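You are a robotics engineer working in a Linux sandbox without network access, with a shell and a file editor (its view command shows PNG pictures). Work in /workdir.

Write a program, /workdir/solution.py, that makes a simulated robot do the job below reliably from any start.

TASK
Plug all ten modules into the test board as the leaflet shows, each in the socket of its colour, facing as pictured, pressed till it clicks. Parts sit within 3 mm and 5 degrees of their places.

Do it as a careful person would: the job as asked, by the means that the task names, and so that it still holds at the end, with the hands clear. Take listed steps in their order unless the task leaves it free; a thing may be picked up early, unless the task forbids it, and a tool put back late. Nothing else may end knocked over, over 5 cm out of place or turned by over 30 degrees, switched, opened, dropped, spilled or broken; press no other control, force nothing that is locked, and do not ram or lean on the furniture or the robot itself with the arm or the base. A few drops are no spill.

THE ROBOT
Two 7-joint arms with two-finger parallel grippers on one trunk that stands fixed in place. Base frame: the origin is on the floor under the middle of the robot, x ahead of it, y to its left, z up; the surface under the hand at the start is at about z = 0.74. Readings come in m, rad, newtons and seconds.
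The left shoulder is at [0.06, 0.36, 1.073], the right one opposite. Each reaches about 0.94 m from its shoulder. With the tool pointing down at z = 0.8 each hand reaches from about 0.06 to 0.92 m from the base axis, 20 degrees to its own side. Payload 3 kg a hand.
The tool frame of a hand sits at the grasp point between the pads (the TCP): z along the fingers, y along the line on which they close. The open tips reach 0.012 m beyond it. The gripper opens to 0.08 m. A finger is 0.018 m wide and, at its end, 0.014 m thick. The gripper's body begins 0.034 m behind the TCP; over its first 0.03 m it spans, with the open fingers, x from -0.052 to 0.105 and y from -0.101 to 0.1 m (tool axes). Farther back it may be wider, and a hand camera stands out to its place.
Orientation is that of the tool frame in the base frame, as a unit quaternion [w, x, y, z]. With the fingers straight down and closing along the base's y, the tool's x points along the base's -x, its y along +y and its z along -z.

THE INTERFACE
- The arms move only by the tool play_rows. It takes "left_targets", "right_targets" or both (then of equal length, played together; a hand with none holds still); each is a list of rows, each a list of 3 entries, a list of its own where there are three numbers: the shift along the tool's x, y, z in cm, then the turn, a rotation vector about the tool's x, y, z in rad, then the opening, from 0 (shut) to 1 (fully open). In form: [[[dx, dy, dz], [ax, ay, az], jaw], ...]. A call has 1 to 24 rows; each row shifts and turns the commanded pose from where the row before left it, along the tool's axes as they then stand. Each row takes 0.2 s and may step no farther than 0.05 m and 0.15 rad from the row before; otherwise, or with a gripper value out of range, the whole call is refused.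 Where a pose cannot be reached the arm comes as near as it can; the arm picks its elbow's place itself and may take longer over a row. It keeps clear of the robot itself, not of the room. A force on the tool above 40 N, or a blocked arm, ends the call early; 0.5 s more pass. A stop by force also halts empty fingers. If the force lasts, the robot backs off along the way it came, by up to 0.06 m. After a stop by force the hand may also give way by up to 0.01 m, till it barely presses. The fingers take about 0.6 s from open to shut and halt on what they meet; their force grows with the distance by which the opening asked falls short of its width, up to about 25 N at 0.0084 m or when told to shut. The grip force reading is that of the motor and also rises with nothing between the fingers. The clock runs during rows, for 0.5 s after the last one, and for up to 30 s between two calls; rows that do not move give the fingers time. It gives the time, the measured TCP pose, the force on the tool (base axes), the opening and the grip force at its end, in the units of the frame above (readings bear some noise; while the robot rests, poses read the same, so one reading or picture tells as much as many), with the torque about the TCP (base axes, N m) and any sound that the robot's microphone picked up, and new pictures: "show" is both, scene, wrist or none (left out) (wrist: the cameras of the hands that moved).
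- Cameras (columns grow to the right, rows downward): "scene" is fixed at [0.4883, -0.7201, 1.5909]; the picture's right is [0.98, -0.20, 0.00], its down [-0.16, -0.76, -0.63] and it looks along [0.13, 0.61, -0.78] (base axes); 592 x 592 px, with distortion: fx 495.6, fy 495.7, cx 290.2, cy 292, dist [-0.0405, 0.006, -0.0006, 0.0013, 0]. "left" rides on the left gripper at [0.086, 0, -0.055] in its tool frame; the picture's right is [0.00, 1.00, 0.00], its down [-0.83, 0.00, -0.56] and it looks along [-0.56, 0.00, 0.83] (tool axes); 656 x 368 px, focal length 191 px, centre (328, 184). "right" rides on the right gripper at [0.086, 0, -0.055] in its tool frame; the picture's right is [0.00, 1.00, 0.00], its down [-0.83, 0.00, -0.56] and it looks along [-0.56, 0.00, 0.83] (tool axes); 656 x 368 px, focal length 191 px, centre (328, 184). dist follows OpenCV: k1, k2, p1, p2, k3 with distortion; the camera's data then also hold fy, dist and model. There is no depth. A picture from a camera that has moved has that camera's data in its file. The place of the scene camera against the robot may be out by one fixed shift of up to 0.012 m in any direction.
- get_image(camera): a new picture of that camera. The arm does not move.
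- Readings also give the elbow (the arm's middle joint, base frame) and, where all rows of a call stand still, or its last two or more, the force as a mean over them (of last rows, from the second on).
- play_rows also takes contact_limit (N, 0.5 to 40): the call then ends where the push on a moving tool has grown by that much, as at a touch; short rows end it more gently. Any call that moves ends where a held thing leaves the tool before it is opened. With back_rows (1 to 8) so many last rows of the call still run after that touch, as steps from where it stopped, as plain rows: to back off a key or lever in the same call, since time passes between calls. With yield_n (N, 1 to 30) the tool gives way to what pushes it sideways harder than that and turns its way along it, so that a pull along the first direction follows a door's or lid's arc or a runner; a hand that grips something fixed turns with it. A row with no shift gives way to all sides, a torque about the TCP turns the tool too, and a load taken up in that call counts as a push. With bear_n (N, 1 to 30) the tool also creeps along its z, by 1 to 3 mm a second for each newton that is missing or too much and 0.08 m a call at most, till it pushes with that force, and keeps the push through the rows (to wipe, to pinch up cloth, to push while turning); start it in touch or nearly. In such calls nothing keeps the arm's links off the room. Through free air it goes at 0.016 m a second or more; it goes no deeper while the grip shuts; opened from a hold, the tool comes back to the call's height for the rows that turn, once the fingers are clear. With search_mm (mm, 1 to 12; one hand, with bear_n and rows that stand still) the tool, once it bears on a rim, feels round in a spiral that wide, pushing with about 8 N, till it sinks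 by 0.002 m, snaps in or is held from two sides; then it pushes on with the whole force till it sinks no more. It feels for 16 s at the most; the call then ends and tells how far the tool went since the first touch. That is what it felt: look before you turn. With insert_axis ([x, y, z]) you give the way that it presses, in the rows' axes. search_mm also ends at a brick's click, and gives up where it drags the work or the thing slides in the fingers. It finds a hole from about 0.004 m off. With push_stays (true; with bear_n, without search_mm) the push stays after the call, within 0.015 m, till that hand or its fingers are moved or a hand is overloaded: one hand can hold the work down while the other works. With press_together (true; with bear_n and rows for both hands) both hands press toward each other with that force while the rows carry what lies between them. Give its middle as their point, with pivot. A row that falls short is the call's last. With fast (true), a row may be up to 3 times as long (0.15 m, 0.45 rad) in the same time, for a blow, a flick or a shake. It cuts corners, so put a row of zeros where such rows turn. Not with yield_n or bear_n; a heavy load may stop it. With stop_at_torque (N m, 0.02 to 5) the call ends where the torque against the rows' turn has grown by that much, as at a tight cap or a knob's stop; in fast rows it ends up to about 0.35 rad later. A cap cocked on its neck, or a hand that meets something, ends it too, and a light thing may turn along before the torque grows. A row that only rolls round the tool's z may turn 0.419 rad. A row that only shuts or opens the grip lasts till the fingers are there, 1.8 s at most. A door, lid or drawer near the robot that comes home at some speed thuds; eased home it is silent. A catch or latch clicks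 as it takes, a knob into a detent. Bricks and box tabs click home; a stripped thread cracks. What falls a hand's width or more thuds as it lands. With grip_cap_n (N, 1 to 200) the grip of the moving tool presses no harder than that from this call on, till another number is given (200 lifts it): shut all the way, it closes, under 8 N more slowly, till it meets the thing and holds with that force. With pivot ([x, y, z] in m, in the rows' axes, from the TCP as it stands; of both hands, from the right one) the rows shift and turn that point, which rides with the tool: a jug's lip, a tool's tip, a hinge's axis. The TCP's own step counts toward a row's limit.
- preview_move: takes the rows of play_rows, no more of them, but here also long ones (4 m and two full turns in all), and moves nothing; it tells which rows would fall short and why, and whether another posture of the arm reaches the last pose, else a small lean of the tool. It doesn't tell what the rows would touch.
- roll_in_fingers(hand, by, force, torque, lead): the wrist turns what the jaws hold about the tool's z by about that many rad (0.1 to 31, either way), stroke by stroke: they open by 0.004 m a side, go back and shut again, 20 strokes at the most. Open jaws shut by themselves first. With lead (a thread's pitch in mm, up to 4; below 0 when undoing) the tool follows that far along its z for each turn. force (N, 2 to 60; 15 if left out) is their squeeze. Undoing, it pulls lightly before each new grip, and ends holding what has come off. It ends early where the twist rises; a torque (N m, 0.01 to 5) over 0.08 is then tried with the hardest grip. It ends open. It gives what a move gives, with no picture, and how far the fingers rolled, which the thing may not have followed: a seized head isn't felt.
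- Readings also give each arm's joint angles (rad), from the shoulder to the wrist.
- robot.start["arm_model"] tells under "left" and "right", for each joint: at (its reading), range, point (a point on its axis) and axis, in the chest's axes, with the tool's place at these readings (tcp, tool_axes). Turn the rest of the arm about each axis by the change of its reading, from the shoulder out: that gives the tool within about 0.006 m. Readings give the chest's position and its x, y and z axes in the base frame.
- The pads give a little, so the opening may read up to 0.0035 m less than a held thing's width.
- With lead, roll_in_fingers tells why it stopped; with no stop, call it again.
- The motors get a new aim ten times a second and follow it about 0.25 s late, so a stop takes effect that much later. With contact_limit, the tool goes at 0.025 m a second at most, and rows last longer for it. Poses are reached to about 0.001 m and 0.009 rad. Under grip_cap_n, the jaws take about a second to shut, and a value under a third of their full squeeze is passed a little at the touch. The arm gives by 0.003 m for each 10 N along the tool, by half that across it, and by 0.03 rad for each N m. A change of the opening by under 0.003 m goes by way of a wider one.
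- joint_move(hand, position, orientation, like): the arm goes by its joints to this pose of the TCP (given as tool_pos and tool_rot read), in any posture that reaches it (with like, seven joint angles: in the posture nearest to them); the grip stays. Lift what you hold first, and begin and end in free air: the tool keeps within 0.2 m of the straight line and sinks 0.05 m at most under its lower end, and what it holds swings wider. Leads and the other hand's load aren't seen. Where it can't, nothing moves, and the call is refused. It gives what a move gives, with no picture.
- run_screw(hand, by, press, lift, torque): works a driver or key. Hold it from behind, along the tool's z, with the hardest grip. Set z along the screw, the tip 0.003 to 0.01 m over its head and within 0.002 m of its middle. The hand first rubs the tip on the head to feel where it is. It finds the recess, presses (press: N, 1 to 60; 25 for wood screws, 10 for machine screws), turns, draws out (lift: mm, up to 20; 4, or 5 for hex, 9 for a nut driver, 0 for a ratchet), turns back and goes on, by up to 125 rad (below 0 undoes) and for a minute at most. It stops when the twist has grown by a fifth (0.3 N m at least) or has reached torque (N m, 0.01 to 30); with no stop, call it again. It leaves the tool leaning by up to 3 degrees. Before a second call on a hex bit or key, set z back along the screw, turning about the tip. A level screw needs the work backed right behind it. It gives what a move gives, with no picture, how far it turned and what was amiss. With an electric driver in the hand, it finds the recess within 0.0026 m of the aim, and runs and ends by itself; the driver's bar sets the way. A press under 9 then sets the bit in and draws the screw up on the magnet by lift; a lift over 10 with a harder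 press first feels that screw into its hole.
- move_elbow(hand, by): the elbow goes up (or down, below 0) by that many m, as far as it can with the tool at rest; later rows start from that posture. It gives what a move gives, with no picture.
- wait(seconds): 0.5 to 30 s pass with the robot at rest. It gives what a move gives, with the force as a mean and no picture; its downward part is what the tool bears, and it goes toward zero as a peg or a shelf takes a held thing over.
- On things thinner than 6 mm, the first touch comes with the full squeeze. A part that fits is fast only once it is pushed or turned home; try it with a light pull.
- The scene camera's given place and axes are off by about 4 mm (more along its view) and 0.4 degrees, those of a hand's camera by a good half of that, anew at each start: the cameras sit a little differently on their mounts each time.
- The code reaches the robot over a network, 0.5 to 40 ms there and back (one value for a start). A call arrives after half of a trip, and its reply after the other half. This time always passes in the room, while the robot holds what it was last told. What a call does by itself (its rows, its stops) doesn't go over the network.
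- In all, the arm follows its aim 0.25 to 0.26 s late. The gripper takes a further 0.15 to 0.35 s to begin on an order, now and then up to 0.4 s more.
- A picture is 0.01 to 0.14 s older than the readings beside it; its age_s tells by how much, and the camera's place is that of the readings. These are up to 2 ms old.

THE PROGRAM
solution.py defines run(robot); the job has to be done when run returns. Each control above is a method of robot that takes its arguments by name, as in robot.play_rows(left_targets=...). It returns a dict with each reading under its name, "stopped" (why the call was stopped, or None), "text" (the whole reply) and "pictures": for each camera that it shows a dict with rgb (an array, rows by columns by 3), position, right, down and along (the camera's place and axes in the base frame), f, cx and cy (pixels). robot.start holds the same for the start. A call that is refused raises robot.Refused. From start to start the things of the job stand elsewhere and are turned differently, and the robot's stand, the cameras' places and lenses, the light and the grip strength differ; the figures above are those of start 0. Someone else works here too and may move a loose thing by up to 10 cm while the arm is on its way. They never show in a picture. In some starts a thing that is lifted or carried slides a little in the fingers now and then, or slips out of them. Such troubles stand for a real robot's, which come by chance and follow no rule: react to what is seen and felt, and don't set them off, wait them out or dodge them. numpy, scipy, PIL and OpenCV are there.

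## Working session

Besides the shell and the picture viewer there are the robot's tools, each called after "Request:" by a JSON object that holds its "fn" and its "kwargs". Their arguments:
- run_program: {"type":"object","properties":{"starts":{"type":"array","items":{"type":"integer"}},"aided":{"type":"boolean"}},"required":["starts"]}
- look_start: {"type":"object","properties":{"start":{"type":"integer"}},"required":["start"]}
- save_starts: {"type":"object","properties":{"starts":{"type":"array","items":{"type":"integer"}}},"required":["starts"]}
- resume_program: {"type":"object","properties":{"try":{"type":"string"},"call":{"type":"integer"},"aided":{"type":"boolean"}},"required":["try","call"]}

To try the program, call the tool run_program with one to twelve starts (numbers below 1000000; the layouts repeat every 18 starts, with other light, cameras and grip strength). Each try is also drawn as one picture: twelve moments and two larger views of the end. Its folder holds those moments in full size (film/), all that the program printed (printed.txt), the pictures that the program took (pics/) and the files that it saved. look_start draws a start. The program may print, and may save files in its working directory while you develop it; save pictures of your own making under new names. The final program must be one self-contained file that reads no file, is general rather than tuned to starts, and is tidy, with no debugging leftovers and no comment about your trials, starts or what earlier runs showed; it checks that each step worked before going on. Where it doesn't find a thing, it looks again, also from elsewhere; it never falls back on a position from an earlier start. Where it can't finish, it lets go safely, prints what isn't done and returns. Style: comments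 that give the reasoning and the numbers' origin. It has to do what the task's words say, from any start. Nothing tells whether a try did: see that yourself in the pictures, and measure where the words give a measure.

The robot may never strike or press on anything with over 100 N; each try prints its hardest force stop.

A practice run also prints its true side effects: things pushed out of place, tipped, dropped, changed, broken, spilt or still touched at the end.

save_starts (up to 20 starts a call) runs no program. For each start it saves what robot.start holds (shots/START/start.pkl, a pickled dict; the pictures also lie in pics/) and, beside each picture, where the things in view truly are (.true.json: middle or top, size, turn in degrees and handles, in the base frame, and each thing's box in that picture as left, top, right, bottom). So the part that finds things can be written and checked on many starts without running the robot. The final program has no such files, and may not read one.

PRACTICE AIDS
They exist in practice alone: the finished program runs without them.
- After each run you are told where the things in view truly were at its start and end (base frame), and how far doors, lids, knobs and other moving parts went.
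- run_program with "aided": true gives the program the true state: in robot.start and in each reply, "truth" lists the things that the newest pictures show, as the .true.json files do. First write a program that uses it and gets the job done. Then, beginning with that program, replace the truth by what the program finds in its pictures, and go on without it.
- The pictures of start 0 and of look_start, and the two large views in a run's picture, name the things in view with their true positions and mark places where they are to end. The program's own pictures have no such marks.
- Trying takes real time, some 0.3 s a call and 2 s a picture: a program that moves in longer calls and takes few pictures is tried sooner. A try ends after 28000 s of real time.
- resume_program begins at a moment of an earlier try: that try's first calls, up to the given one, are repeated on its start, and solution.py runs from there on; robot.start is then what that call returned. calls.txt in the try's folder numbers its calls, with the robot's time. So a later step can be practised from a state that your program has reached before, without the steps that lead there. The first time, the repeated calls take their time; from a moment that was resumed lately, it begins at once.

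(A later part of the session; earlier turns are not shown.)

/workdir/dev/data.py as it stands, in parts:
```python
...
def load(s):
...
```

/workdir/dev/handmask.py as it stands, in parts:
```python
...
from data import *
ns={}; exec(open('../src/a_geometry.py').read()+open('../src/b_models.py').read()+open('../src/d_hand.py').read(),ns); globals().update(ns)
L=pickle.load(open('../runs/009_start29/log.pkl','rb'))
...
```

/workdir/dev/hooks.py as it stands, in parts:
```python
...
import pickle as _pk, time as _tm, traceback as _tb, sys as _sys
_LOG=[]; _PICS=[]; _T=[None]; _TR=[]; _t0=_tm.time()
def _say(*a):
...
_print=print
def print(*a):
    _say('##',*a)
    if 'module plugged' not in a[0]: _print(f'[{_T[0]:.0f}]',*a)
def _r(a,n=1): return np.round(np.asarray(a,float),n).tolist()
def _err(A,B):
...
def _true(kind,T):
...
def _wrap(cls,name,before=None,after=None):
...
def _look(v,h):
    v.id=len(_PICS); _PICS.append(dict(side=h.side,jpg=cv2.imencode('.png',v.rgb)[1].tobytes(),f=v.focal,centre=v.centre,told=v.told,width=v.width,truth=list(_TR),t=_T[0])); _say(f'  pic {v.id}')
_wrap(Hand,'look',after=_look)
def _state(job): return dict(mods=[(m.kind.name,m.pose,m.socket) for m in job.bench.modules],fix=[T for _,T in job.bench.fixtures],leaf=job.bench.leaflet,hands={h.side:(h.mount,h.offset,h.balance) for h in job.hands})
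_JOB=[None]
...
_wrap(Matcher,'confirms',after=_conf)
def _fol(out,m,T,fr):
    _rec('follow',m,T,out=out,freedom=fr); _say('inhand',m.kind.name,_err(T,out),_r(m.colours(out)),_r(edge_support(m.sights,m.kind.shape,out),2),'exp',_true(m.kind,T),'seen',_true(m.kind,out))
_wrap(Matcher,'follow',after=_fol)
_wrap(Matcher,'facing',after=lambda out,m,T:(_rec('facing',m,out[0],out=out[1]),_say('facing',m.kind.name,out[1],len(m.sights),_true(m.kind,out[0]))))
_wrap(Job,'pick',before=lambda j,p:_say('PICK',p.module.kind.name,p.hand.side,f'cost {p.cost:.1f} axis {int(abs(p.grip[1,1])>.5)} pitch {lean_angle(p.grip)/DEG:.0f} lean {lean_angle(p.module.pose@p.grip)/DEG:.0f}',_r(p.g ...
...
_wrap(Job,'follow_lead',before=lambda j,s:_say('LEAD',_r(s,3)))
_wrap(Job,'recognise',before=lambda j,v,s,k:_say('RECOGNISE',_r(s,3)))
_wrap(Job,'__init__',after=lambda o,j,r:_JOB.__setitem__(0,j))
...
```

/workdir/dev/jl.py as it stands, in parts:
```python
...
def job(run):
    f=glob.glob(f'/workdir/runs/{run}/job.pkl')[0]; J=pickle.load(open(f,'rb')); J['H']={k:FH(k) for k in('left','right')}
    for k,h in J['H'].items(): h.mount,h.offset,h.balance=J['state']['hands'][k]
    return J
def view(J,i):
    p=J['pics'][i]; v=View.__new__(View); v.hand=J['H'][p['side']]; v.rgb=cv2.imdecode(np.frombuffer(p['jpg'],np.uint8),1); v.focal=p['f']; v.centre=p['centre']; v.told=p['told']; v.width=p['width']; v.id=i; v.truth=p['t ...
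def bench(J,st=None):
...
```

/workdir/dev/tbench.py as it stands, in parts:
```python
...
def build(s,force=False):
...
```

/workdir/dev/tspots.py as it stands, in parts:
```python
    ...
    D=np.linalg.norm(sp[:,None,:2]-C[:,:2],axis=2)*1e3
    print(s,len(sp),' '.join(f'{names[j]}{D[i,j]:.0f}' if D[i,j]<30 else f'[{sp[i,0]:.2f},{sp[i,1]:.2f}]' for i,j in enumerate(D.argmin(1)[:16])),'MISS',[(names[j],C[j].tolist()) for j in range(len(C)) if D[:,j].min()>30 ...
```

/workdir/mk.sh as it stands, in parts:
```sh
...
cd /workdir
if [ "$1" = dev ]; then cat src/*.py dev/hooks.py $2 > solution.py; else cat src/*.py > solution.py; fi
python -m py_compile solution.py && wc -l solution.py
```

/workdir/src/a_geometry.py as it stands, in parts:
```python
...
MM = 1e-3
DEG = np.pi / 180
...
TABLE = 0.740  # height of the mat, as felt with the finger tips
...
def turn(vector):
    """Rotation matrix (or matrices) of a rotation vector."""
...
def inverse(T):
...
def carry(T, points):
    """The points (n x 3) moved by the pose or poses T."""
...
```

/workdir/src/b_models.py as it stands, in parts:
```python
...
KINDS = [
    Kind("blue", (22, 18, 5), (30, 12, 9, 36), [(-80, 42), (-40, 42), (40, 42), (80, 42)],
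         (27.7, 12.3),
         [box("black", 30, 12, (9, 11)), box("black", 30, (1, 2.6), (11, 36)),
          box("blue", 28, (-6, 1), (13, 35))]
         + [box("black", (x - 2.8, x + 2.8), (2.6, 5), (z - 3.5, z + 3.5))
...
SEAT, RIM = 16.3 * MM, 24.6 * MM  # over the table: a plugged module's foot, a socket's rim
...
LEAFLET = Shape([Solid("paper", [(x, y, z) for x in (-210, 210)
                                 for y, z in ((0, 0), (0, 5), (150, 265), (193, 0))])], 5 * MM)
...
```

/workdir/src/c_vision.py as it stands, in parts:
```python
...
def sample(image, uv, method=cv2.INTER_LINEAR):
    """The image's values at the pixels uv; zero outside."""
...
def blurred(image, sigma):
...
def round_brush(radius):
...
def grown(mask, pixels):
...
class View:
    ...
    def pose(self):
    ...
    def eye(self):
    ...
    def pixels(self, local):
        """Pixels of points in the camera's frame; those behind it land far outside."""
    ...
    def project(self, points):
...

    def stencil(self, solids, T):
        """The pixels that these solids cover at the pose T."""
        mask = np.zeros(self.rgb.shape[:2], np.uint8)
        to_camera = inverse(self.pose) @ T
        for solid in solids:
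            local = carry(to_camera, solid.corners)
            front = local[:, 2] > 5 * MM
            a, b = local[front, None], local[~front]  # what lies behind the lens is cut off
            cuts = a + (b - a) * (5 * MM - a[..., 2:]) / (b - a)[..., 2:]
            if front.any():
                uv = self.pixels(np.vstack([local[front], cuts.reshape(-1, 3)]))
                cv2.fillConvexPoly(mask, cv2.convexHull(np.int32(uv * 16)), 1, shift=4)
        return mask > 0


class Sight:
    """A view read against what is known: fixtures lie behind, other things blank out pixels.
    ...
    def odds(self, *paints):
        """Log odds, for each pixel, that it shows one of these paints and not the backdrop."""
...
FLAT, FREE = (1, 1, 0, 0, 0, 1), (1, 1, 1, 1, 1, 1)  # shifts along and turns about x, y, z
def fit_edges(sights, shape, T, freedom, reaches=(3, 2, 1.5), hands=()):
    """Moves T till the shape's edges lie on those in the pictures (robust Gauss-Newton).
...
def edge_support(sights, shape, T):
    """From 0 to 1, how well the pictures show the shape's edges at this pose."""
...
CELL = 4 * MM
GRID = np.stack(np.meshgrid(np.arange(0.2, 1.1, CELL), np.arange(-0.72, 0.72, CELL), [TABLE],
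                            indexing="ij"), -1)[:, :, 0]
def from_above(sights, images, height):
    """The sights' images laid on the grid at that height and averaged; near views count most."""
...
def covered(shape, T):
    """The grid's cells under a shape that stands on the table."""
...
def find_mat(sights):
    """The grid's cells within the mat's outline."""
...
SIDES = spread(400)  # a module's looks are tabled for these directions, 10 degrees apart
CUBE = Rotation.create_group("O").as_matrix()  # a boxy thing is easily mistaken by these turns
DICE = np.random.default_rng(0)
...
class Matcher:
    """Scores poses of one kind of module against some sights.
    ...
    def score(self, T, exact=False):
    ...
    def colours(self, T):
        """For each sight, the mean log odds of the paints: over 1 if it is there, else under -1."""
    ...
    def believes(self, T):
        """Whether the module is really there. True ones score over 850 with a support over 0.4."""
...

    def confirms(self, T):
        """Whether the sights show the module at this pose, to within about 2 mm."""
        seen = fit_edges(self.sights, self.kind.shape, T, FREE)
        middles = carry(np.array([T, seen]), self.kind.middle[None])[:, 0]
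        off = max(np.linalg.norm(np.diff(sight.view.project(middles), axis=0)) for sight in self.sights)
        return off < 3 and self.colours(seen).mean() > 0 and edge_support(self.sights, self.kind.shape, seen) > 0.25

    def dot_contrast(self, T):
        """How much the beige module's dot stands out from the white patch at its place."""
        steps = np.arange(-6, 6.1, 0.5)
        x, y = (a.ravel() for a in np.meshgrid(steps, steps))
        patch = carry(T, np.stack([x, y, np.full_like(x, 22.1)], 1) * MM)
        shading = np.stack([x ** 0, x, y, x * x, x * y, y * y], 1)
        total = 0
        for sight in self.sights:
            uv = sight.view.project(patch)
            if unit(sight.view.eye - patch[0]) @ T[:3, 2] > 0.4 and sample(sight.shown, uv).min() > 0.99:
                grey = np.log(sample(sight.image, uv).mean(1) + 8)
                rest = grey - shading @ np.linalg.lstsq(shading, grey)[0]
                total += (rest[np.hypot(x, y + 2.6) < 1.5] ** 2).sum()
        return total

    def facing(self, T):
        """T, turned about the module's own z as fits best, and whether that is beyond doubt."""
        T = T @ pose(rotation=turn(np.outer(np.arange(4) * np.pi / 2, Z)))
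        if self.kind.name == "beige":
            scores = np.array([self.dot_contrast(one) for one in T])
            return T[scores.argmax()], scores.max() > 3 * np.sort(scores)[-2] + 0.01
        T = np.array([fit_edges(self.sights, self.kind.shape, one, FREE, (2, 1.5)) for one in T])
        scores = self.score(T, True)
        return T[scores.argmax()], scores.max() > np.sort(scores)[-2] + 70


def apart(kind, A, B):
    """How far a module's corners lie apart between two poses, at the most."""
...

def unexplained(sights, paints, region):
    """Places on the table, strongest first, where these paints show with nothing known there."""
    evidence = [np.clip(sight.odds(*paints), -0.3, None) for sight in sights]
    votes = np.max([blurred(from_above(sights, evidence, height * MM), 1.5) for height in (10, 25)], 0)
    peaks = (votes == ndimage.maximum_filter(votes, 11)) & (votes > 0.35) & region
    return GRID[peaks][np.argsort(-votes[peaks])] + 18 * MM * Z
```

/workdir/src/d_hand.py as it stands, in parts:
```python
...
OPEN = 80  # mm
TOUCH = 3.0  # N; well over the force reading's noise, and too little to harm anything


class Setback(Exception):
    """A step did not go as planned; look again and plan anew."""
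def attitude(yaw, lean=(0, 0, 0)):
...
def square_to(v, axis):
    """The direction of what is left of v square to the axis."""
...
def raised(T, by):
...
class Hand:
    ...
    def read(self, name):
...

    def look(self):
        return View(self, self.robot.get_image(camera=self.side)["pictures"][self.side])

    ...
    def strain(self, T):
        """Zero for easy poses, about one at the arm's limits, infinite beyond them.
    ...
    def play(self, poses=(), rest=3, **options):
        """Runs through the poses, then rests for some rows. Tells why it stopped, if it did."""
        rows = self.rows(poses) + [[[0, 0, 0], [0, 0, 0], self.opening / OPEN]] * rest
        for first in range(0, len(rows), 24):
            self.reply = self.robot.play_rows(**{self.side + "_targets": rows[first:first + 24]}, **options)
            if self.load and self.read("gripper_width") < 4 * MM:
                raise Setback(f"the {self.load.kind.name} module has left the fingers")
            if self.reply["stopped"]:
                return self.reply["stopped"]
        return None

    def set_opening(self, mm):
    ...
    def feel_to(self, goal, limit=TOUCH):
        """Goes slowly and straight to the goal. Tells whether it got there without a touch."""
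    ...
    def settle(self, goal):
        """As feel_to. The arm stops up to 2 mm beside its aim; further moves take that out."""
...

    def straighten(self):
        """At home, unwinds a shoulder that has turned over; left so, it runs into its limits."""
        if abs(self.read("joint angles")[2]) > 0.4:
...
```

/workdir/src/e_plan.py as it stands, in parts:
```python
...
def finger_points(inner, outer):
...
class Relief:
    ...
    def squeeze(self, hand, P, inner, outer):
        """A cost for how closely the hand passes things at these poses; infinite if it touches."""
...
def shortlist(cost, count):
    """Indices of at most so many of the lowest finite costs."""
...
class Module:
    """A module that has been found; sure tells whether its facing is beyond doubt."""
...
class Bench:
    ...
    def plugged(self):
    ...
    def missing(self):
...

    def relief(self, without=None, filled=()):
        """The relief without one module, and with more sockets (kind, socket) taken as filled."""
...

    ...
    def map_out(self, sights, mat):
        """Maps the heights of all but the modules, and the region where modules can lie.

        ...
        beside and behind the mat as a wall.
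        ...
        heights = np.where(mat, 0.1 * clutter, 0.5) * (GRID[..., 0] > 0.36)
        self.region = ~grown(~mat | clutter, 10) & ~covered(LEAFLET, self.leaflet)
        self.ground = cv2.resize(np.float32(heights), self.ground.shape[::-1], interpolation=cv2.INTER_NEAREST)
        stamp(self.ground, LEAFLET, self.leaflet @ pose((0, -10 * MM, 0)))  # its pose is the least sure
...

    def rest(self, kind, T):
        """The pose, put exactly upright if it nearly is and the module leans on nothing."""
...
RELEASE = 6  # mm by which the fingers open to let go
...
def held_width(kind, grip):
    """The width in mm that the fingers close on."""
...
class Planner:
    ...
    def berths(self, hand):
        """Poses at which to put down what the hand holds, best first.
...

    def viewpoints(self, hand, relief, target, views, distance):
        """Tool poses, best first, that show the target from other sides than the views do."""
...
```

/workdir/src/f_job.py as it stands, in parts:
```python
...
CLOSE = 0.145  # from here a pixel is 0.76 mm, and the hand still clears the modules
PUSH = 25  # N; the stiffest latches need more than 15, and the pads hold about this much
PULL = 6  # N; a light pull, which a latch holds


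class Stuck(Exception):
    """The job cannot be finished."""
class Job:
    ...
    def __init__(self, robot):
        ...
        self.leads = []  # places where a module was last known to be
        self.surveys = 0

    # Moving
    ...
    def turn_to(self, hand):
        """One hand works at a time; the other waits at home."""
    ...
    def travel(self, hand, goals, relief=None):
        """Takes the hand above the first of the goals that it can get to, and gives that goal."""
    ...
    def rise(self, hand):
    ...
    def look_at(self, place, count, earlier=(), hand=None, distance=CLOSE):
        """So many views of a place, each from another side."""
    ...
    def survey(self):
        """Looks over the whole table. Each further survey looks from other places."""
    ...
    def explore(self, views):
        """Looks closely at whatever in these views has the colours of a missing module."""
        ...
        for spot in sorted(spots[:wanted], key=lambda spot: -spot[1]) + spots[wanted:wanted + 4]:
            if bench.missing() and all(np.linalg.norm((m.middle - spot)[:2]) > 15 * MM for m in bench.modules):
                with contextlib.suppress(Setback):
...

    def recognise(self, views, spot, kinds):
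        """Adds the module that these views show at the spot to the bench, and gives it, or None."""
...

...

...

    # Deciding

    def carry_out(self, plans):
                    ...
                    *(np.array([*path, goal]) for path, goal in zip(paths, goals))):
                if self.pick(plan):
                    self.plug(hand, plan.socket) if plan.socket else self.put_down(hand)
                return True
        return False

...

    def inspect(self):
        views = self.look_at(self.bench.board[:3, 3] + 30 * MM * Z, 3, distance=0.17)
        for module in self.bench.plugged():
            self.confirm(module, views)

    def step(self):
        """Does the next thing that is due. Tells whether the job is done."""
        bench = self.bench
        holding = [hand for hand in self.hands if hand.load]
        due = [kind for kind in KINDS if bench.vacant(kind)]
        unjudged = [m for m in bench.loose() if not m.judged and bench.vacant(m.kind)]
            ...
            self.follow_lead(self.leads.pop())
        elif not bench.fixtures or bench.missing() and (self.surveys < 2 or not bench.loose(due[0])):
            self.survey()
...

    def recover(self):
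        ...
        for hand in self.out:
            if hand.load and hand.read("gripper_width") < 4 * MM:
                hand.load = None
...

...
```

```bash
cd /workdir; python - <<'E'
import re
def sub(f,a,b,n=1):
    s=open(f).read(); assert s.count(a)>=1,(f,a); open(f,'w').write(s.replace(a,b) if n==0 else s.replace(a,b,n))
V='src/c_vision.py'; P='src/e_plan.py'; J='src/f_job.py'; H='src/d_hand.py'
# vision
sub(V,'''    def stencil(self, solids, T):''','''    def ground(self):
        """For each pixel, where its ray meets the table; far off if it never does."""
        uv = np.stack(np.meshgrid(*map(np.arange, self.rgb.shape[1::-1])), -1)
        rays = np.dstack([(uv - self.centre) / self.focal, np.ones(uv.shape[:2])]) @ self.pose[:3, :3].T
        return self.eye + rays * (TABLE - self.eye[2]) / np.minimum(rays[..., 2:], -0.01)

    def stencil(self, solids, T):''')
s=open(V).read(); a=s.index('    def confirms(self, T):'); b=s.index('    def dot_contrast')
s=s[:a]+'''    def confirms(self, T):
        """Whether a loose module is still at this pose. Then its edges lie within 3 pixels."""
        seen = fit_edges(self.sights, self.kind.shape, T, FREE)
        middles = carry(np.array([T, seen]), self.kind.middle[None])[:, 0]
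        off = max(np.linalg.norm(np.diff(sight.view.project(middles), axis=0)) for sight in self.sights)
        return off < 3 and self.colours(seen).mean() > 0.5 and edge_support(self.sights, self.kind.shape, seen) > 0.35

'''+s[b:]
a=s.index('def unexplained(')
s=s[:a]+'''def sits(sights, kind, seat):
    """Whether a module sits on its seat, with about half of the 3 mm and 5 degrees to spare."""
    seen = fit_edges(sights, kind.shape, seat, FREE, (4, 3, 2, 1.5))
    off = inverse(seat) @ seen
    return (edge_support(sights, kind.shape, seen) > 0.35 and np.arccos(min(off[2, 2], 1)) < 2.5 * DEG
            and np.linalg.norm(carry(off, kind.middle[None]) - kind.middle) < 1.7 * MM)


def unexplained(sights, paints, region):
    """Places in the region, strongest first, where these paints show with nothing known there."""
    evidence, inside = [], np.float32(grown(region, 6))
    for sight in sights:
        cells = (sight.view.ground() - GRID[0, 0])[..., 1::-1] / CELL
        evidence.append(np.clip(sight.odds(*paints), -0.3, None) * sample(inside, cells))
    votes = np.max([blurred(from_above(sights, evidence, height * MM), 1.5) for height in (10, 25)], 0)
    peaks = (votes == ndimage.maximum_filter(votes, 11)) & (votes > 0.35) & region
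    return GRID[peaks][np.argsort(-votes[peaks])] + 18 * MM * Z
'''
s=s.replace('''CUBE = Rotation''','''QUARTERS = pose(rotation=turn(np.outer(np.arange(4) * np.pi / 2, Z)))
CUBE = Rotation''')
s=s.replace("T = T @ pose(rotation=turn(np.outer(np.arange(4) * np.pi / 2, Z)))\n        if self","T = T @ QUARTERS\n        if self")
open(V,'w').write(s)
# plan
sub(P,'''        self.region = ~grown(~mat | clutter, 10) & ~covered(LEAFLET, self.leaflet)
''','''        reach = np.hypot(GRID[..., 0] - 0.06, abs(GRID[..., 1]) - 0.36) < 0.92  # from the shoulders
        self.region = (ndimage.binary_erosion(mat & ~clutter, round_brush(12)) & reach
                       & ~covered(LEAFLET, self.leaflet))
''')
sub(P,'''    def viewpoints(self''','''    def presses(self, hand, module):
        """Tool poses, best first, with the shut finger tips on a plugged module, over its pin."""
        kind, relief = module.kind, self.bench.relief()
        top = kind.shape.points[abs(kind.shape.points[:, 0]) < 6.5 * MM, 2].max()
        aside, yaw, pitch = (a.ravel() for a in np.meshgrid(
            (0, -5 * MM), np.arange(4) * np.pi / 2, np.arange(-20, 21, 10) * DEG))
        tip = np.outer(-np.sign(pitch) * 6.5 * MM, X) + 12.3 * MM * Z  # a leaning tip bears on its edge
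        P = module.pose @ pose(np.outer(aside, X) + top * Z, attitude(yaw) @ turn(np.outer(pitch, Y))) @ pose(-tip)
        cost = hand.strain(P) + 2 * abs(pitch) + (aside != 0) + relief.squeeze(hand, raised(P, 3 * MM), 0, 0)
        return list(P[shortlist(cost, 8)])

    def viewpoints(self''')
sub(H,'self.read("gripper_width") < 4 * MM','self.empty()')
sub(H,'''    def look(self):''','''    def empty(self):
        return self.read("gripper_width") < 2 * MM

    def look(self):''')
sub(H,'''    def straighten(self):''','''    def push(self, **options):
        """Pushes straight down. Tells whether a latch was heard to click."""
        self.play(rest=8, bear_n=PUSH, insert_axis=(-self.pose[2, :3]).tolist(), **options)
        return "snap" in self.reply["text"]

    def straighten(self):''')
sub(H,'''too little to harm anything
''','''too little to harm anything
PULL = 6  # N; a light pull, which a latch holds
PUSH = 25  # N; the stiffest latches need more than 15, and the pads hold about this much
''')
s=open(J).read()
s=s.replace('''PUSH = 25  # N; the stiffest latches need more than 15, and the pads hold about this much
PULL = 6  # N; a light pull, which a latch holds
''','')
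s=s.replace('''        self.surveys = 0
''','''        self.doubted = []  # all such places so far
        self.surveys = 0
        self.misses = 0  # failed insertions in a row
''')
a=s.index('    def recognise(self'); b=s.index('    # Deciding')
s=s[:a]+'''    def recognise(self, views, spot, kinds, expected=None):
        """Adds the module that these views show at the spot to the bench, and gives it, or None.

        An expected module lends its facing if the views leave that in doubt.
        """
        bench, module = self.bench, None
        for _ in range(3):  # a neighbour may be found first; once known, it is left out
            sights = [bench.sight(view, spot) for view in views]
            found = [(matcher, matcher.search(spot)) for matcher in (Matcher(kind, sights) for kind in kinds)]
            matcher, T = max(found, key=lambda pair: pair[0].score(pair[1][None], True))
            kind, middle = matcher.kind, carry(T, matcher.kind.middle[None])[0]
            beside = np.linalg.norm((middle - spot)[:2])
            if beside > 10 * MM:
                T = matcher.search(middle)
            if not matcher.believes(T) or bench.knows(middle, 10 * MM):
                break
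            T, sure = matcher.facing(T)
            like = apart(kind, T @ QUARTERS, expected.pose) if expected else np.inf
            if not sure and np.min(like) < 10 * MM:
                T, sure = fit_edges(sights, kind.shape, T @ QUARTERS[like.argmin()], FREE), expected.sure
            else:
                while not sure and len(views) < 5:
                    views = self.look_at(middle, 1, views)
                    T, sure = Matcher(kind, [bench.sight(view, middle) for view in views]).facing(T)
            module = Module(kind, bench.rest(kind, T), sure)
            bench.modules.append(module)
            if beside < 20 * MM or expected or not bench.missing():
                break
        return module

    def follow_lead(self, spot):
        views = self.look_at(spot, 3)
        self.recognise(views, spot, KINDS)
        self.explore(views)

    def confirm(self, hand, module):
        """Looks whether someone has moved the module. A closer look at its place overrules this."""
        if all(np.linalg.norm(module.middle - place) > 3 * MM for place in self.doubted):
            sight = self.bench.sight(hand.look(), module.middle, module, margin=3)
            if not Matcher(module.kind, [sight]).confirms(module.pose):
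                self.doubt(module, "is not where it was")

    def doubt(self, module, why):
        self.bench.modules.remove(module)
        self.leads.append(module.middle)
        self.doubted.append(module.middle)
        raise Setback(f"the {module.kind.name} module {why}")

    # Handling

    def pick(self, plan):
        """Grips the module and lifts it."""
        hand, module = plan.hand, plan.module
        goal, width = module.pose @ plan.grip, held_width(module.kind, plan.grip)
        # The fingers come down along the faces that they grip, from 10 mm over the module.
        up = square_to(Z, goal[:3, 1])
        gap = carry(module.pose, module.kind.hull)[:, 2].max() - carry(goal, finger_points(0, OPEN))[:, 2].min()
        hover = pose(up * (gap + 10 * MM) / up[2]) @ goal
        hand.opening = plan.opening
        self.travel(hand, [hover])
        hand.settle(hover)
        self.confirm(hand, module)
        if hand.settle(goal):
            hand.set_opening(0)
        if hand.opening or abs(hand.read("gripper_width") / MM - width) > 3.5:
            self.planner.failed.append(goal)
            hand.set_opening(plan.opening)
            hand.feel_to(hover, PULL)
            self.doubt(module, "could not be gripped")
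        self.bench.modules.remove(module)
        hand.load, hand.grip = module, plan.grip
        if not hand.feel_to(raised(hand.pose, 12 * MM), PULL):
            self.planner.failed.append(goal)
            self.let_go(hand)
            self.bench.modules.append(module)
            self.doubt(module, "is caught")

    def bring(self, hand, places, gap):
        """Holds the module so far over the first of the places that it can, and gives that place."""
        place = self.travel(hand, [T @ hand.grip for T in places]) @ inverse(hand.grip)
        hand.settle(raised(place, gap) @ hand.grip)
        return place

    def let_go(self, hand):
        hand.load = None
        hand.set_opening(float(hand.read("gripper_width")) / MM + RELEASE)
        hand.feel_to(raised(hand.pose, 35 * MM), PULL)

    def put_down(self, hand):
        """Puts the module down on the open mat, and looks how it has come to rest."""
        module = hand.load
        module.pose = self.bring(hand, self.planner.berths(hand), 15 * MM)
        hand.settle(raised(module.pose, 3 * MM) @ hand.grip)
        for depth in np.arange(2.5, -6, -0.7):  # short steps end gently
            if not hand.feel_to(raised(module.pose, depth * MM) @ hand.grip, 1.5):
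                break
        self.let_go(hand)
        self.leads.append(module.middle)
        hand.opening = OPEN
        found = self.recognise(self.look_at(module.middle, 3), module.middle, [module.kind], module)
        if found:
            found.moved = True
            self.leads.pop()

    def plug(self, hand, socket):
        """Presses the held module into the socket till it clicks."""
        module, seat = hand.load, self.bench.seat(socket)
        for search in (4, 8):  # mm; the wider search is for a module that has slid in the fingers
            self.bring(hand, [seat], RIM - SEAT + 10 * MM)
            hand.settle(raised(seat, RIM - SEAT + 1.5 * MM) @ hand.grip)
            clicked = hand.push(search_mm=search)
            if clicked or not hand.feel_to(raised(hand.pose, 12 * MM), PULL):
                self.let_go(hand)
                module.pose, module.socket, self.misses = seat, socket, 0
                self.bench.modules.append(module)
                if not clicked:
                    self.press_home(module)
                print(f"{module.kind.name} module plugged")
                return
        # The pin fits one way only, so a facing that was in doubt is now taken to be another.
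        if not module.sure:
            hand.grip = QUARTERS[1 if np.ptp(module.kind.body[1, :2]) == 0 else 2] @ hand.grip
        module.sure = False
        self.misses += 1
        raise Setback(f"the {module.kind.name} module did not go in")

    def press_home(self, module):
        """Presses on a plugged module with the finger tips, and feels whether it is down."""
        options = [(hand, self.planner.presses(hand, module)) for hand in self.hands]
        hand, goals = max(options, key=lambda option: (bool(option[1]), option[0].sign * module.middle[1]))
        self.turn_to(hand)
        hand.opening = 0
        goal = self.travel(hand, goals)
        hand.settle(raised(goal, 8 * MM))
        if not hand.feel_to(raised(goal, -4 * MM)):
            hand.push()
        proud = hand.pose[2, 3] - goal[2, 3]
        self.rise(hand)
        hand.set_opening(OPEN)
        if abs(proud) > 2.5 * MM:
            self.doubt(module, "does not sit in its socket")

'''+s[b:]
s=s.replace('''                if self.pick(plan):
                    self.plug(hand, plan.socket) if plan.socket else self.put_down(hand)
''','''                self.pick(plan)
                self.plug(hand, plan.socket) if plan.socket else self.put_down(hand)
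''')
a=s.index('    def inspect(self'); b=s.index('    def step(self')
s=s[:a]+'''    def inspect(self):
        """Looks at both halves of the board, and presses on whatever is not seen to sit right."""
        bench = self.bench
        halves = carry(bench.board, np.array([(-50, 0, 35), (50, 0, 35)]) * MM)
        views = [view for half in halves for view in self.look_at(half, 3)]
        for module in bench.plugged():
            if not sits([bench.sight(view, module.middle, module, 3) for view in views], module.kind, module.pose):
                self.press_home(module)

'''+s[b:]
s=s.replace('''            if bench.missing() and all(np.linalg.norm((m.middle - spot)[:2]) > 15 * MM for m in bench.modules):''','''            if bench.missing() and not bench.knows(spot, 15 * MM):''')
s=s.replace('''        elif not bench.fixtures or bench.missing() and''','''        elif self.misses > 2:  # the board may have been moved
            self.misses = 0
            self.survey()
        elif not bench.fixtures or bench.missing() and''')
s=s.replace('hand.load and hand.read("gripper_width") < 4 * MM','hand.load and hand.empty()')
open(J,'w').write(s)
sub(P,'''    def relief(self, without''','''    def knows(self, place, within):
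        """Whether a known module stands at this place, seen from above."""
        return any(np.linalg.norm((m.middle - place)[:2]) < within for m in self.modules)

    def relief(self, without''')
# hooks
D='dev/hooks.py'; s=open(D).read()
s=s.replace("jpg=cv2.imencode('.png',v.rgb)[1].tobytes(),","")
s=s.replace("s.n+=1\n","s.n+=1\n            if _T[0]>_CAP[0]: _CAP[0]=1e9; raise Stuck('dev time cap')\n")
s=s.replace("_LOG=[];","_CAP=[2700]; _LOG=[];")
a=s.index('def _fol('); b=s.index("_wrap(Matcher,'facing'")
s=s[:a]+'''def _inhand(tag,h):
    v=h.look(); T=h.pose@inverse(h.grip); _LOG.append(dict(tag=tag,kind=h.load.kind.name,pics=[v.id],T=T,grip=h.grip,state=_state(_JOB[0]),t=_T[0])); _say(tag,h.load.kind.name,_true(h.load.kind,T))
_wrap(Job,'pick',after=lambda o,j,p:_inhand('lifted',p.hand))
_wrap(Job,'bring',after=lambda o,j,h,*a:_inhand('inhand',h))
def _plugged(o,j,h,so):
    h.look(); m=[m for m in j.bench.modules if m.socket==so][0]; _say('seated',m.kind.name,_true(m.kind,m.pose))
_wrap(Job,'plug',after=_plugged)
_wrap(Job,'press_home',before=lambda j,m:_say('PRESS',m.kind.name,_true(m.kind,m.pose)),after=lambda o,j,m:([h.look() for h in j.out],_say('pressed',m.kind.name,_true(m.kind,m.pose))))
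_sits=sits
def sits(S,kind,seat):
    out=_sits(S,kind,seat); seen=fit_edges(S,kind.shape,seat,FREE,(4,3,2,1.5))
    _LOG.append(dict(tag='sits',kind=kind.name,pics=[s.view.id for s in S],T=seat,state=_state(_JOB[0]),t=_T[0],out=out)); _say('sits',out,kind.name,_err(seat,seen),_r(edge_support(S,kind.shape,seen),2),_true(kind,seat)); return out
'''+s[b:]
s=s.replace("before=lambda j,v,s,k:_say('RECOGNISE'","before=lambda j,v,s,*k:_say('RECOGNISE'")
s=s.replace("if 'module plugged' not in a[0]: _print(f'[{_T[0]:.0f}]',*a)","if 'module plugged' not in a[0]: _print(f'[{_T[0]:.0f}]',a[0].replace('setback: the ','').replace(' module',''))")
open(D,'w').write(s)
D='dev/jl.py'; s=open(D).read()
s=s.replace("J['H']={","J['files']=[x for x in sorted(glob.glob(f'/workdir/runs/{run}/pics/*.png'),key=lambda x:int(x.split('/')[-1].split('_')[0])) if '/000_' not in x]; J['H']={")
s=s.replace("v.rgb=cv2.imdecode(np.frombuffer(p['jpg'],np.uint8),1)","v.rgb=np.array(Image.open(J['files'][i]).convert('RGB'))")
open(D,'w').write(s)
E
./mk.sh dev; cd dev; cat > tsp3.py <<'E'
from jl import *
from tbench import build
P={p for k in KINDS for p in k.paints}-{'pin','metal','stripe','gold'}
def rep(s,b,views,truth):
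    C={tuple(a['centre']):a['name'][:4] for tr in truth for a in tr if max(a['size'])<0.05}; names=list(C.values()); C=np.array(list(C))
    t0=time.time(); sp=unexplained([b.sight(v) for v in views],P,b.region); D=np.linalg.norm(sp[:,None,:2]-C[:,:2],axis=2)*1e3
    print(s,len(sp),' '.join(f'{names[j]}{D[i,j]:.0f}' if D[i,j]<30 else f'[{sp[i,0]:.2f},{sp[i,1]:.2f}]' for i,j in enumerate(D.argmin(1)[:16])),'MISS',[(names[j],C[j].tolist()) for j in range(len(C)) if D[:,j].min()>30],round(time.time()-t0),flush=True)
for s in sys.argv[1:]:
    if '_' in s:
        J=job(s); b=bench(J); b.modules=[]; V=[view(J,i) for i in range(14)]; S=[Sight(v) for v in V]; b.map_out(S,find_mat(S)); rep(s,b,V,[v.truth for v in V])
    else:
        d,b,H,sv=build(int(s),True); rep(s,b,sv,[l['truth'] for l in d['log'] if l['tag']=='survey'])
E
(python tsp3.py 013_start12 108 109 110 111 112 113 114 116 117 118 > /tmp/a.txt 2>&1 & python tsp3.py 013_start2 119 120 121 122 123 124 125 126 133 142 > /tmp/b.txt 2>&1; wait); cat /tmp/a.txt /tmp/b.txt
```

```text
1816 solution.py
013_start12 13 teal3 beig1 whit1 purp5 blue1 blue6 yell2 blue2 blue2 blac1 [0.67,-0.13] [0.67,0.05] [0.70,0.05] MISS [] 2
108 12 teal3 blue6 beig5 purp3 blue2 yell1 blue3 whit2 blue4 blac3 [0.90,-0.19] [0.65,-0.16] MISS [] 1
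109 10 blue3 teal5 purp5 whit3 beig4 yell3 blue3 blue1 blue1 blac2 MISS [] 1
110 12 blue2 beig3 teal3 yell4 whit2 purp4 blue3 blue2 blue3 blac1 [0.66,0.08] [0.70,0.09] MISS [] 1
111 12 teal7 beig2 whit1 purp4 blue3 blac1 blue2 blue1 blue2 yell3 [0.66,0.08] [0.71,0.07] MISS [] 1
112 10 teal5 beig1 purp2 blue0 whit4 blue2 blue3 yell3 blue4 blac2 MISS [] 1
113 15 teal4 beig0 purp1 blue1 whit2 yell1 blue1 blue1 blue1 blac0 [0.67,0.10] [0.88,-0.02] [0.89,-0.07] [0.88,0.03] [0.88,0.10] MISS [] 1
114 13 teal7 beig2 purp4 blue2 whit1 yell3 blue2 blue1 blue4 blac1 [0.66,0.09] [0.70,0.09] [0.66,-0.01] MISS [] 1
116 12 teal7 purp3 whit1 beig2 yell3 blue5 blue1 blue4 blue3 blac1 [0.67,0.10] [0.70,-0.02] MISS [] 2
117 17 purp3 teal4 beig3 whit1 yell2 blue1 blac2 blue4 blue2 blue2 [0.66,0.10] [0.67,0.07] [0.90,0.20] [0.90,0.23] [0.71,0.11] [0.90,0.17] MISS [] 1
118 11 teal2 beig4 yell3 purp4 whit3 blue4 blue2 blue3 blac5 blue2 [0.66,0.05] MISS [] 2
013_start2 12 blue2 teal5 beig3 yell4 purp7 whit2 blue4 blue2 blue3 blac1 [0.66,0.08] [0.70,0.08] MISS [] 2
119 13 blue3 teal4 purp3 whit3 beig1 yell3 blue2 blue2 blue5 blac1 [0.66,0.11] [0.85,0.08] [0.85,0.13] MISS [] 1
120 15 teal2 beig1 whit2 purp3 yell2 blue3 blue1 blue2 blue2 blac1 [0.90,0.08] [0.66,-0.13] [0.89,0.04] [0.70,-0.13] [0.66,0.05] MISS [] 1
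121 12 beig2 teal2 purp4 whit1 blue2 yell4 blue2 blac1 blue3 blue2 [0.67,-0.14] [0.75,-0.00] MISS [] 1
122 12 teal4 beig4 purp2 blue1 whit1 blue0 blue2 blue1 yell2 blac2 [0.70,0.08] [0.67,0.10] MISS [] 1
123 16 blue1 teal10 beig1 purp4 whit3 yell5 blue4 blue2 blue1 [0.66,-0.16] [0.89,-0.11] [0.70,-0.16] blac9 [0.90,-0.15] [0.89,-0.08] [0.90,-0.18] MISS [] 2
124 11 teal3 beig2 blue3 purp4 blue4 blue4 yell2 whit1 blue3 blac3 [0.65,0.10] MISS [] 1
125 13 teal5 beig1 purp6 whit3 blue0 yell1 blue2 blue1 blue1 blac1 [0.66,0.10] [0.70,0.09] [0.66,-0.01] MISS [] 1
126 19 blue2 teal3 purp3 beig4 yell1 whit2 blue3 blue2 blue2 blac3 [0.92,-0.21] [0.90,0.02] [0.66,-0.18] [0.67,-0.15] [0.90,0.06] [0.70,-0.16] MISS [] 1
133 12 teal2 whit5 beig0 purp3 blue2 blue1 yell2 blue2 blue2 blac2 [0.66,-0.16] [0.70,0.22] MISS [] 1
142 21 teal3 beig4 purp2 yell2 whit3 blue1 blue3 blue1 blue3 blac1 [0.96,-0.53] [0.88,0.07] [0.89,0.12] [0.88,-0.03] [0.88,0.02] [0.87,-0.08] MISS [] 2
```

Request:
{"fn": "run_program", "kwargs": {"starts": [180,183,186,188,192,194,196,197], "aided": true}}

```text
start 180: the program ran to its end; ended at 1667 s after 893 calls; force stops 0; side effects: none; picture: runs/014_start180/film.png
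truly, at the start (base frame, m): blue speed module middle [0.754, 0.345, 0.758], turned 143.0 degrees; blue speed module middle [0.51, -0.053, 0.758], turned 80.0 degrees; blue speed module middle [0.55, -0.118, 0.758], turned -43.0 degrees; blue speed module middle [0.85, -0.015, 0.746], turned 99.0 degrees; teal flight module middle [0.582, -0.19, 0.754], turned 22.0 degrees; beige satellite module middle [0.808, -0.035, 0.753], turned -61.0 degrees; white radio module middle [0.618, -0.125, 0.758], turned -90.0 degrees; purple video module middle [0.594, -0.51, 0.752], turned -25.0 degrees; black filter module middle [0.913, -0.347, 0.758], turned 171.0 degrees; yellow power plug middle [0.821, -0.163, 0.75], turned 175.0 degrees; speed module holder middle [0.69, 0.177, 0.748], turned -90.0 degrees; module holder middle [0.715, -0.36, 0.748], turned -90.0 degrees
truly, at the end (base frame, m): blue speed module middle [0.753, -0.01, 0.775], turned -90.0 degrees; blue speed module middle [0.753, -0.05, 0.775], turned -90.0 degrees; blue speed module middle [0.753, -0.13, 0.775], turned -90.0 degrees; blue speed module middle [0.753, -0.17, 0.775], turned -90.0 degrees; teal flight module middle [0.688, -0.09, 0.771], turned -90.0 degrees; beige satellite module middle [0.707, -0.022, 0.768], turned -89.0 degrees; white radio module middle [0.664, -0.022, 0.775], turned -90.0 degrees; purple video module middle [0.707, -0.158, 0.769], turned -90.0 degrees; black filter module middle [0.753, -0.09, 0.775], turned -91.0 degrees; yellow power plug middle [0.665, -0.16, 0.776], turned -91.0 degrees; module holder middle [0.715, -0.36, 0.748], turned -90.0 degrees
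[653] right arm was stopped on its way
[1662] all tens are plugged
end t=1668 calls 893 pics 176 real 2073 cpu 146

start 183: the program ran to its end; ended at 2707 s after 1551 calls; force stops 0; side effects: none; picture: runs/014_start183/film.png
truly, at the start (base frame, m): blue speed module middle [0.753, 0.267, 0.758], turned 129.0 degrees; blue speed module middle [0.534, 0.103, 0.758], turned 178.0 degrees; blue speed module middle [0.456, 0.182, 0.758], turned 150.0 degrees; blue speed module middle [0.445, -0.013, 0.758], turned -27.0 degrees; teal flight module middle [0.68, -0.247, 0.76], turned -176.0 degrees; beige satellite module middle [0.712, -0.15, 0.751], turned 176.0 degrees; white radio module middle [0.787, -0.116, 0.758], turned -28.0 degrees; purple video module middle [0.567, -0.074, 0.755], turned 157.0 degrees; black filter module middle [0.759, -0.082, 0.748], turned -22.0 degrees; yellow power plug middle [0.565, -0.282, 0.764], turned 177.0 degrees; module holder middle [0.626, -0.302, 0.748], turned -101.0 degrees; speed module holder middle [0.64, 0.277, 0.748], turned -90.0 degrees; leaflet middle [0.962, 0.046, 0.873], turned -92.0 degrees
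truly, at the end (base frame, m): blue speed module middle [0.753, 0.267, 0.758], turned 129.0 degrees; blue speed module middle [0.534, 0.103, 0.758], turned 178.0 degrees; blue speed module middle [0.456, 0.182, 0.758], turned 150.0 degrees; blue speed module middle [0.445, -0.013, 0.758], turned -27.0 degrees; teal flight module middle [0.68, -0.247, 0.76], turned -176.0 degrees; beige satellite module middle [0.712, -0.15, 0.751], turned 176.0 degrees; purple video module middle [0.567, -0.074, 0.755], turned 157.0 degrees; black filter module middle [0.521, -0.009, 0.748], turned 90.0 degrees; yellow power plug middle [0.565, -0.282, 0.764], turned 177.0 degrees; module holder middle [0.626, -0.302, 0.748], turned -101.0 degrees; speed module holder middle [0.64, 0.277, 0.748], turned -90.0 degrees
[392] black is not where it was
[1356] black has left the fingers
[2700] not finished (dev time cap); not plugged: blue, blue, blue, blue, black, teal, beige, purple, white, yellow
end t=2706 calls 1552 pics 257 real 3380 cpu 173

start 186: the program ran to its end; ended at 1259 s after 680 calls; force stops 0; side effects: none; picture: runs/014_start186/film.png
truly, at the start (base frame, m): blue speed module middle [0.704, 0.397, 0.758], turned 177.0 degrees; blue speed module middle [0.513, -0.066, 0.758], turned 82.0 degrees; blue speed module middle [0.807, -0.004, 0.758], turned -114.0 degrees; blue speed module middle [0.547, 0.286, 0.764], turned -121.0 degrees; teal flight module middle [0.662, -0.199, 0.76], turned -103.0 degrees; beige satellite module middle [0.641, -0.058, 0.757], turned 71.0 degrees; white radio module middle [0.459, 0.133, 0.758], turned 39.0 degrees; purple video module middle [0.729, -0.059, 0.758], turned -141.0 degrees;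 black filter module middle [0.811, -0.052, 0.758], turned 89.0 degrees; yellow power plug middle [0.53, 0.006, 0.758], turned 110.0 degrees; module holder middle [0.615, -0.239, 0.748], turned -86.0 degrees; speed module holder middle [0.555, 0.291, 0.748], turned -92.0 degrees
truly, at the end (base frame, m): blue speed module middle [0.703, 0.02, 0.775], turned -90.0 degrees; blue speed module middle [0.703, 0.1, 0.775], turned -90.0 degrees; blue speed module middle [0.703, -0.02, 0.775], turned -90.0 degrees; blue speed module middle [0.703, 0.14, 0.775], turned -90.0 degrees; teal flight module middle [0.638, 0.06, 0.771], turned -90.0 degrees; beige satellite module middle [0.657, 0.128, 0.768], turned -90.0 degrees; white radio module middle [0.614, 0.128, 0.775], turned -90.0 degrees; purple video module middle [0.657, -0.008, 0.769], turned -90.0 degrees; black filter module middle [0.703, 0.06, 0.775], turned -88.0 degrees; yellow power plug middle [0.614, -0.008, 0.775], turned -90.0 degrees; speed module holder middle [0.555, 0.291, 0.748], turned -92.0 degrees; module holder middle [0.615, -0.239, 0.748], turned -86.0 degrees
[996] DEV flipped yellow
[1088] yellow did not go in
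[1252] all tens are plugged
end t=1259 calls 680 pics 122 real 1668 cpu 102

start 188: the program ran to its end; ended at 974 s after 537 calls; force stops 0; side effects: none; picture: runs/014_start188/film.png
truly, at the start (base frame, m): blue speed module middle [0.657, 0.344, 0.764], turned 178.0 degrees; blue speed module middle [0.8, 0.381, 0.758], turned -2.0 degrees; blue speed module middle [0.48, 0.261, 0.758], turned -161.0 degrees; blue speed module middle [0.795, 0.101, 0.758], turned 54.0 degrees; teal flight module middle [0.677, -0.215, 0.76], turned -15.0 degrees; beige satellite module middle [0.678, 0.172, 0.756], turned 136.0 degrees; white radio module middle [0.752, -0.281, 0.764], turned 141.0 degrees; purple video module middle [0.513, -0.019, 0.752], turned 162.0 degrees; black filter module middle [0.533, -0.197, 0.764], turned 30.0 degrees; yellow power plug middle [0.738, -0.114, 0.764], turned 54.0 degrees; speed module holder middle [0.639, 0.322, 0.748], turned -95.0 degrees; module holder middle [0.645, -0.214, 0.748], turned -79.0 degrees
truly, at the end (base frame, m): blue speed module middle [0.703, 0.1, 0.775], turned -90.0 degrees; blue speed module middle [0.703, -0.02, 0.775], turned -91.0 degrees; blue speed module middle [0.703, 0.14, 0.775], turned -90.0 degrees; blue speed module middle [0.703, 0.02, 0.775], turned -90.0 degrees; teal flight module middle [0.638, 0.06, 0.771], turned -91.0 degrees; beige satellite module middle [0.657, 0.128, 0.768], turned -90.0 degrees; white radio module middle [0.614, 0.128, 0.775], turned -90.0 degrees; purple video module middle [0.657, -0.008, 0.769], turned -90.0 degrees; black filter module middle [0.703, 0.06, 0.775], turned -91.0 degrees; yellow power plug middle [0.614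, -0.008, 0.774], turned -90.0 degrees; speed module holder middle [0.639, 0.322, 0.748], turned -95.0 degrees; module holder middle [0.645, -0.214, 0.748], turned -79.0 degrees
[964] all tens are plugged
end t=974 calls 537 pics 106 real 1267 cpu 93

start 192: the program ran to its end; ended at 1021 s after 550 calls; force stops 0; side effects: none; picture: runs/014_start192/film.png
truly, at the start (base frame, m): blue speed module middle [0.811, 0.014, 0.758], turned 133.0 degrees; blue speed module middle [0.451, -0.05, 0.758], turned 59.0 degrees; blue speed module middle [0.751, 0.192, 0.764], turned 145.0 degrees; blue speed module middle [0.607, 0.127, 0.758], turned 110.0 degrees; teal flight module middle [0.522, -0.211, 0.754], turned 124.0 degrees; beige satellite module middle [0.407, -0.212, 0.751], turned 89.0 degrees; white radio module middle [0.482, -0.427, 0.758], turned 141.0 degrees; purple video module middle [0.637, -0.172, 0.754], turned -108.0 degrees; black filter module middle [0.667, -0.296, 0.764], turned 141.0 degrees; yellow power plug middle [0.495, -0.298, 0.758], turned 123.0 degrees; speed module holder middle [0.679, 0.258, 0.748], turned -92.0 degrees; module holder middle [0.697, -0.311, 0.748], turned -86.0 degrees; leaflet middle [0.976, -0.089, 0.873], turned -96.0 degrees
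truly, at the end (base frame, m): blue speed module middle [0.703, -0.08, 0.775], turned -90.0 degrees; blue speed module middle [0.703, -0.12, 0.775], turned -91.0 degrees; blue speed module middle [0.703, 0.039, 0.775], turned -91.0 degrees; blue speed module middle [0.703, 0.0, 0.775], turned -90.0 degrees; teal flight module middle [0.638, -0.04, 0.771], turned -90.0 degrees; beige satellite module middle [0.657, 0.028, 0.768], turned -90.0 degrees; white radio module middle [0.614, 0.028, 0.775], turned -90.0 degrees; purple video module middle [0.657, -0.108, 0.769], turned -90.0 degrees; black filter module middle [0.703, -0.04, 0.775], turned -90.0 degrees; yellow power plug middle [0.615, -0.108, 0.775], turned -90.0 degrees; module holder middle [0.697, -0.311, 0.748], turned -86.0 degrees; speed module holder middle [0.679, 0.258, 0.748], turned -92.0 degrees
[1014] all tens are plugged
end t=1021 calls 550 pics 102 real 1278 cpu 91

start 194: the program ran to its end; ended at 1064 s after 580 calls; force stops 0; side effects: none; picture: runs/014_start194/film.png
truly, at the start (base frame, m): blue speed module middle [0.831, 0.178, 0.758], turned 55.0 degrees; blue speed module middle [0.607, 0.396, 0.764], turned 159.0 degrees; blue speed module middle [0.872, 0.276, 0.758], turned -113.0 degrees; blue speed module middle [0.576, -0.06, 0.758], turned 135.0 degrees; teal flight module middle [0.791, -0.381, 0.754], turned -163.0 degrees; beige satellite module middle [0.81, -0.029, 0.751], turned 136.0 degrees; white radio module middle [0.853, -0.382, 0.758], turned 4.0 degrees; purple video module middle [0.725, -0.434, 0.752], turned 102.0 degrees; black filter module middle [0.646, -0.231, 0.764], turned 30.0 degrees; yellow power plug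 middle [0.85, -0.105, 0.758], turned 112.0 degrees; speed module holder middle [0.645, 0.281, 0.748], turned -119.0 degrees; module holder middle [0.694, -0.243, 0.748], turned -83.0 degrees
truly, at the end (base frame, m): blue speed module middle [0.753, 0.05, 0.775], turned -91.0 degrees; blue speed module middle [0.753, 0.09, 0.775], turned -91.0 degrees; blue speed module middle [0.753, -0.03, 0.775], turned -90.0 degrees; blue speed module middle [0.753, -0.07, 0.775], turned -90.0 degrees; teal flight module middle [0.688, 0.01, 0.771], turned -90.0 degrees; beige satellite module middle [0.707, 0.078, 0.768], turned -90.0 degrees; white radio module middle [0.665, 0.078, 0.775], turned -90.0 degrees; purple video module middle [0.707, -0.058, 0.769], turned -89.0 degrees; black filter module middle [0.753, 0.01, 0.775], turned -89.0 degrees; yellow power plug middle [0.664, -0.058, 0.774], turned -90.0 degrees; speed module holder middle [0.645, 0.281, 0.748], turned -119.0 degrees
[1052] all tens are plugged
end t=1064 calls 580 pics 112 real 1346 cpu 94

start 196: the program ran to its end; ended at 1668 s after 872 calls; force stops 0; side effects: none; picture: runs/014_start196/film.png
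truly, at the start (base frame, m): blue speed module middle [0.701, 0.309, 0.764], turned -92.0 degrees; blue speed module middle [0.433, 0.179, 0.758], turned 22.0 degrees; blue speed module middle [0.543, 0.265, 0.758], turned 96.0 degrees; blue speed module middle [0.54, 0.174, 0.758], turned 92.0 degrees; teal flight module middle [0.438, -0.134, 0.754], turned 121.0 degrees; beige satellite module middle [0.405, -0.23, 0.751], turned -51.0 degrees; white radio module middle [0.945, -0.27, 0.758], turned -13.0 degrees; purple video module middle [0.724, -0.133, 0.752], turned -168.0 degrees; black filter module middle [0.682, -0.352, 0.764], turned 66.0 degrees; yellow power plug middle [0.514, -0.048, 0.758], turned -12.0 degrees; module holder middle [0.674, -0.277, 0.748], turned -90.0 degrees; speed module holder middle [0.703, 0.256, 0.748], turned -77.0 degrees
truly, at the end (base frame, m): blue speed module middle [0.703, 0.09, 0.775], turned -90.0 degrees; blue speed module middle [0.704, -0.07, 0.775], turned -90.0 degrees; blue speed module middle [0.703, -0.03, 0.775], turned -90.0 degrees; blue speed module middle [0.703, 0.05, 0.775], turned -90.0 degrees; teal flight module middle [0.638, 0.01, 0.771], turned -90.0 degrees; beige satellite module middle [0.657, 0.078, 0.768], turned -90.0 degrees; white radio module middle [0.614, 0.078, 0.775], turned -90.0 degrees; purple video module middle [0.657, -0.058, 0.769], turned -90.0 degrees; black filter module middle [0.703, 0.01, 0.775], turned -91.0 degrees; yellow power plug middle [0.614, -0.058, 0.775], turned -91.0 degrees; module holder middle [0.674, -0.277, 0.748], turned -90.0 degrees
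[402] purple has left the fingers
[1079] black does not sit in its socket
[1286] beige is not where it was
[1450] DEV flipped yellow
[1533] yellow did not go in
[1658] all tens are plugged
end t=1668 calls 872 pics 157 real 2197 cpu 136

start 197: the program ran to its end; ended at 872 s after 483 calls; force stops 0; side effects: none; picture: runs/014_start197/film.png
truly, at the start (base frame, m): blue speed module middle [0.584, 0.488, 0.758], turned -19.0 degrees; blue speed module middle [0.773, 0.089, 0.758], turned -139.0 degrees; blue speed module middle [0.715, 0.408, 0.764], turned 136.0 degrees; blue speed module middle [0.554, 0.232, 0.758], turned 150.0 degrees; teal flight module middle [0.66, -0.173, 0.76], turned -64.0 degrees; beige satellite module middle [0.648, -0.385, 0.751], turned -54.0 degrees; white radio module middle [0.603, -0.051, 0.764], turned 0.0 degrees; purple video module middle [0.875, -0.245, 0.752], turned 123.0 degrees; black filter module middle [0.751, -0.177, 0.764], turned 50.0 degrees; yellow power plug middle [0.439, -0.045, 0.758], turned 135.0 degrees; speed module holder middle [0.693, 0.322, 0.748], turned -89.0 degrees; module holder middle [0.628, -0.193, 0.748], turned -88.0 degrees
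truly, at the end (base frame, m): blue speed module middle [0.703, -0.02, 0.775], turned -90.0 degrees; blue speed module middle [0.702, 0.14, 0.775], turned -90.0 degrees; blue speed module middle [0.703, 0.02, 0.775], turned -90.0 degrees; blue speed module middle [0.703, 0.1, 0.775], turned -90.0 degrees; teal flight module middle [0.638, 0.06, 0.771], turned -90.0 degrees; beige satellite module middle [0.657, 0.128, 0.768], turned -90.0 degrees; white radio module middle [0.614, 0.128, 0.775], turned -91.0 degrees; purple video module middle [0.657, -0.008, 0.769], turned -89.0 degrees; black filter module middle [0.703, 0.06, 0.775], turned -91.0 degrees; yellow power plug middle [0.614, -0.008, 0.774], turned -90.0 degrees; speed module holder middle [0.693, 0.322, 0.748], turned -89.0 degrees; module holder middle [0.628, -0.193, 0.748], turned -88.0 degrees
[862] all tens are plugged
end t=872 calls 483 pics 100 real 1133 cpu 88
```

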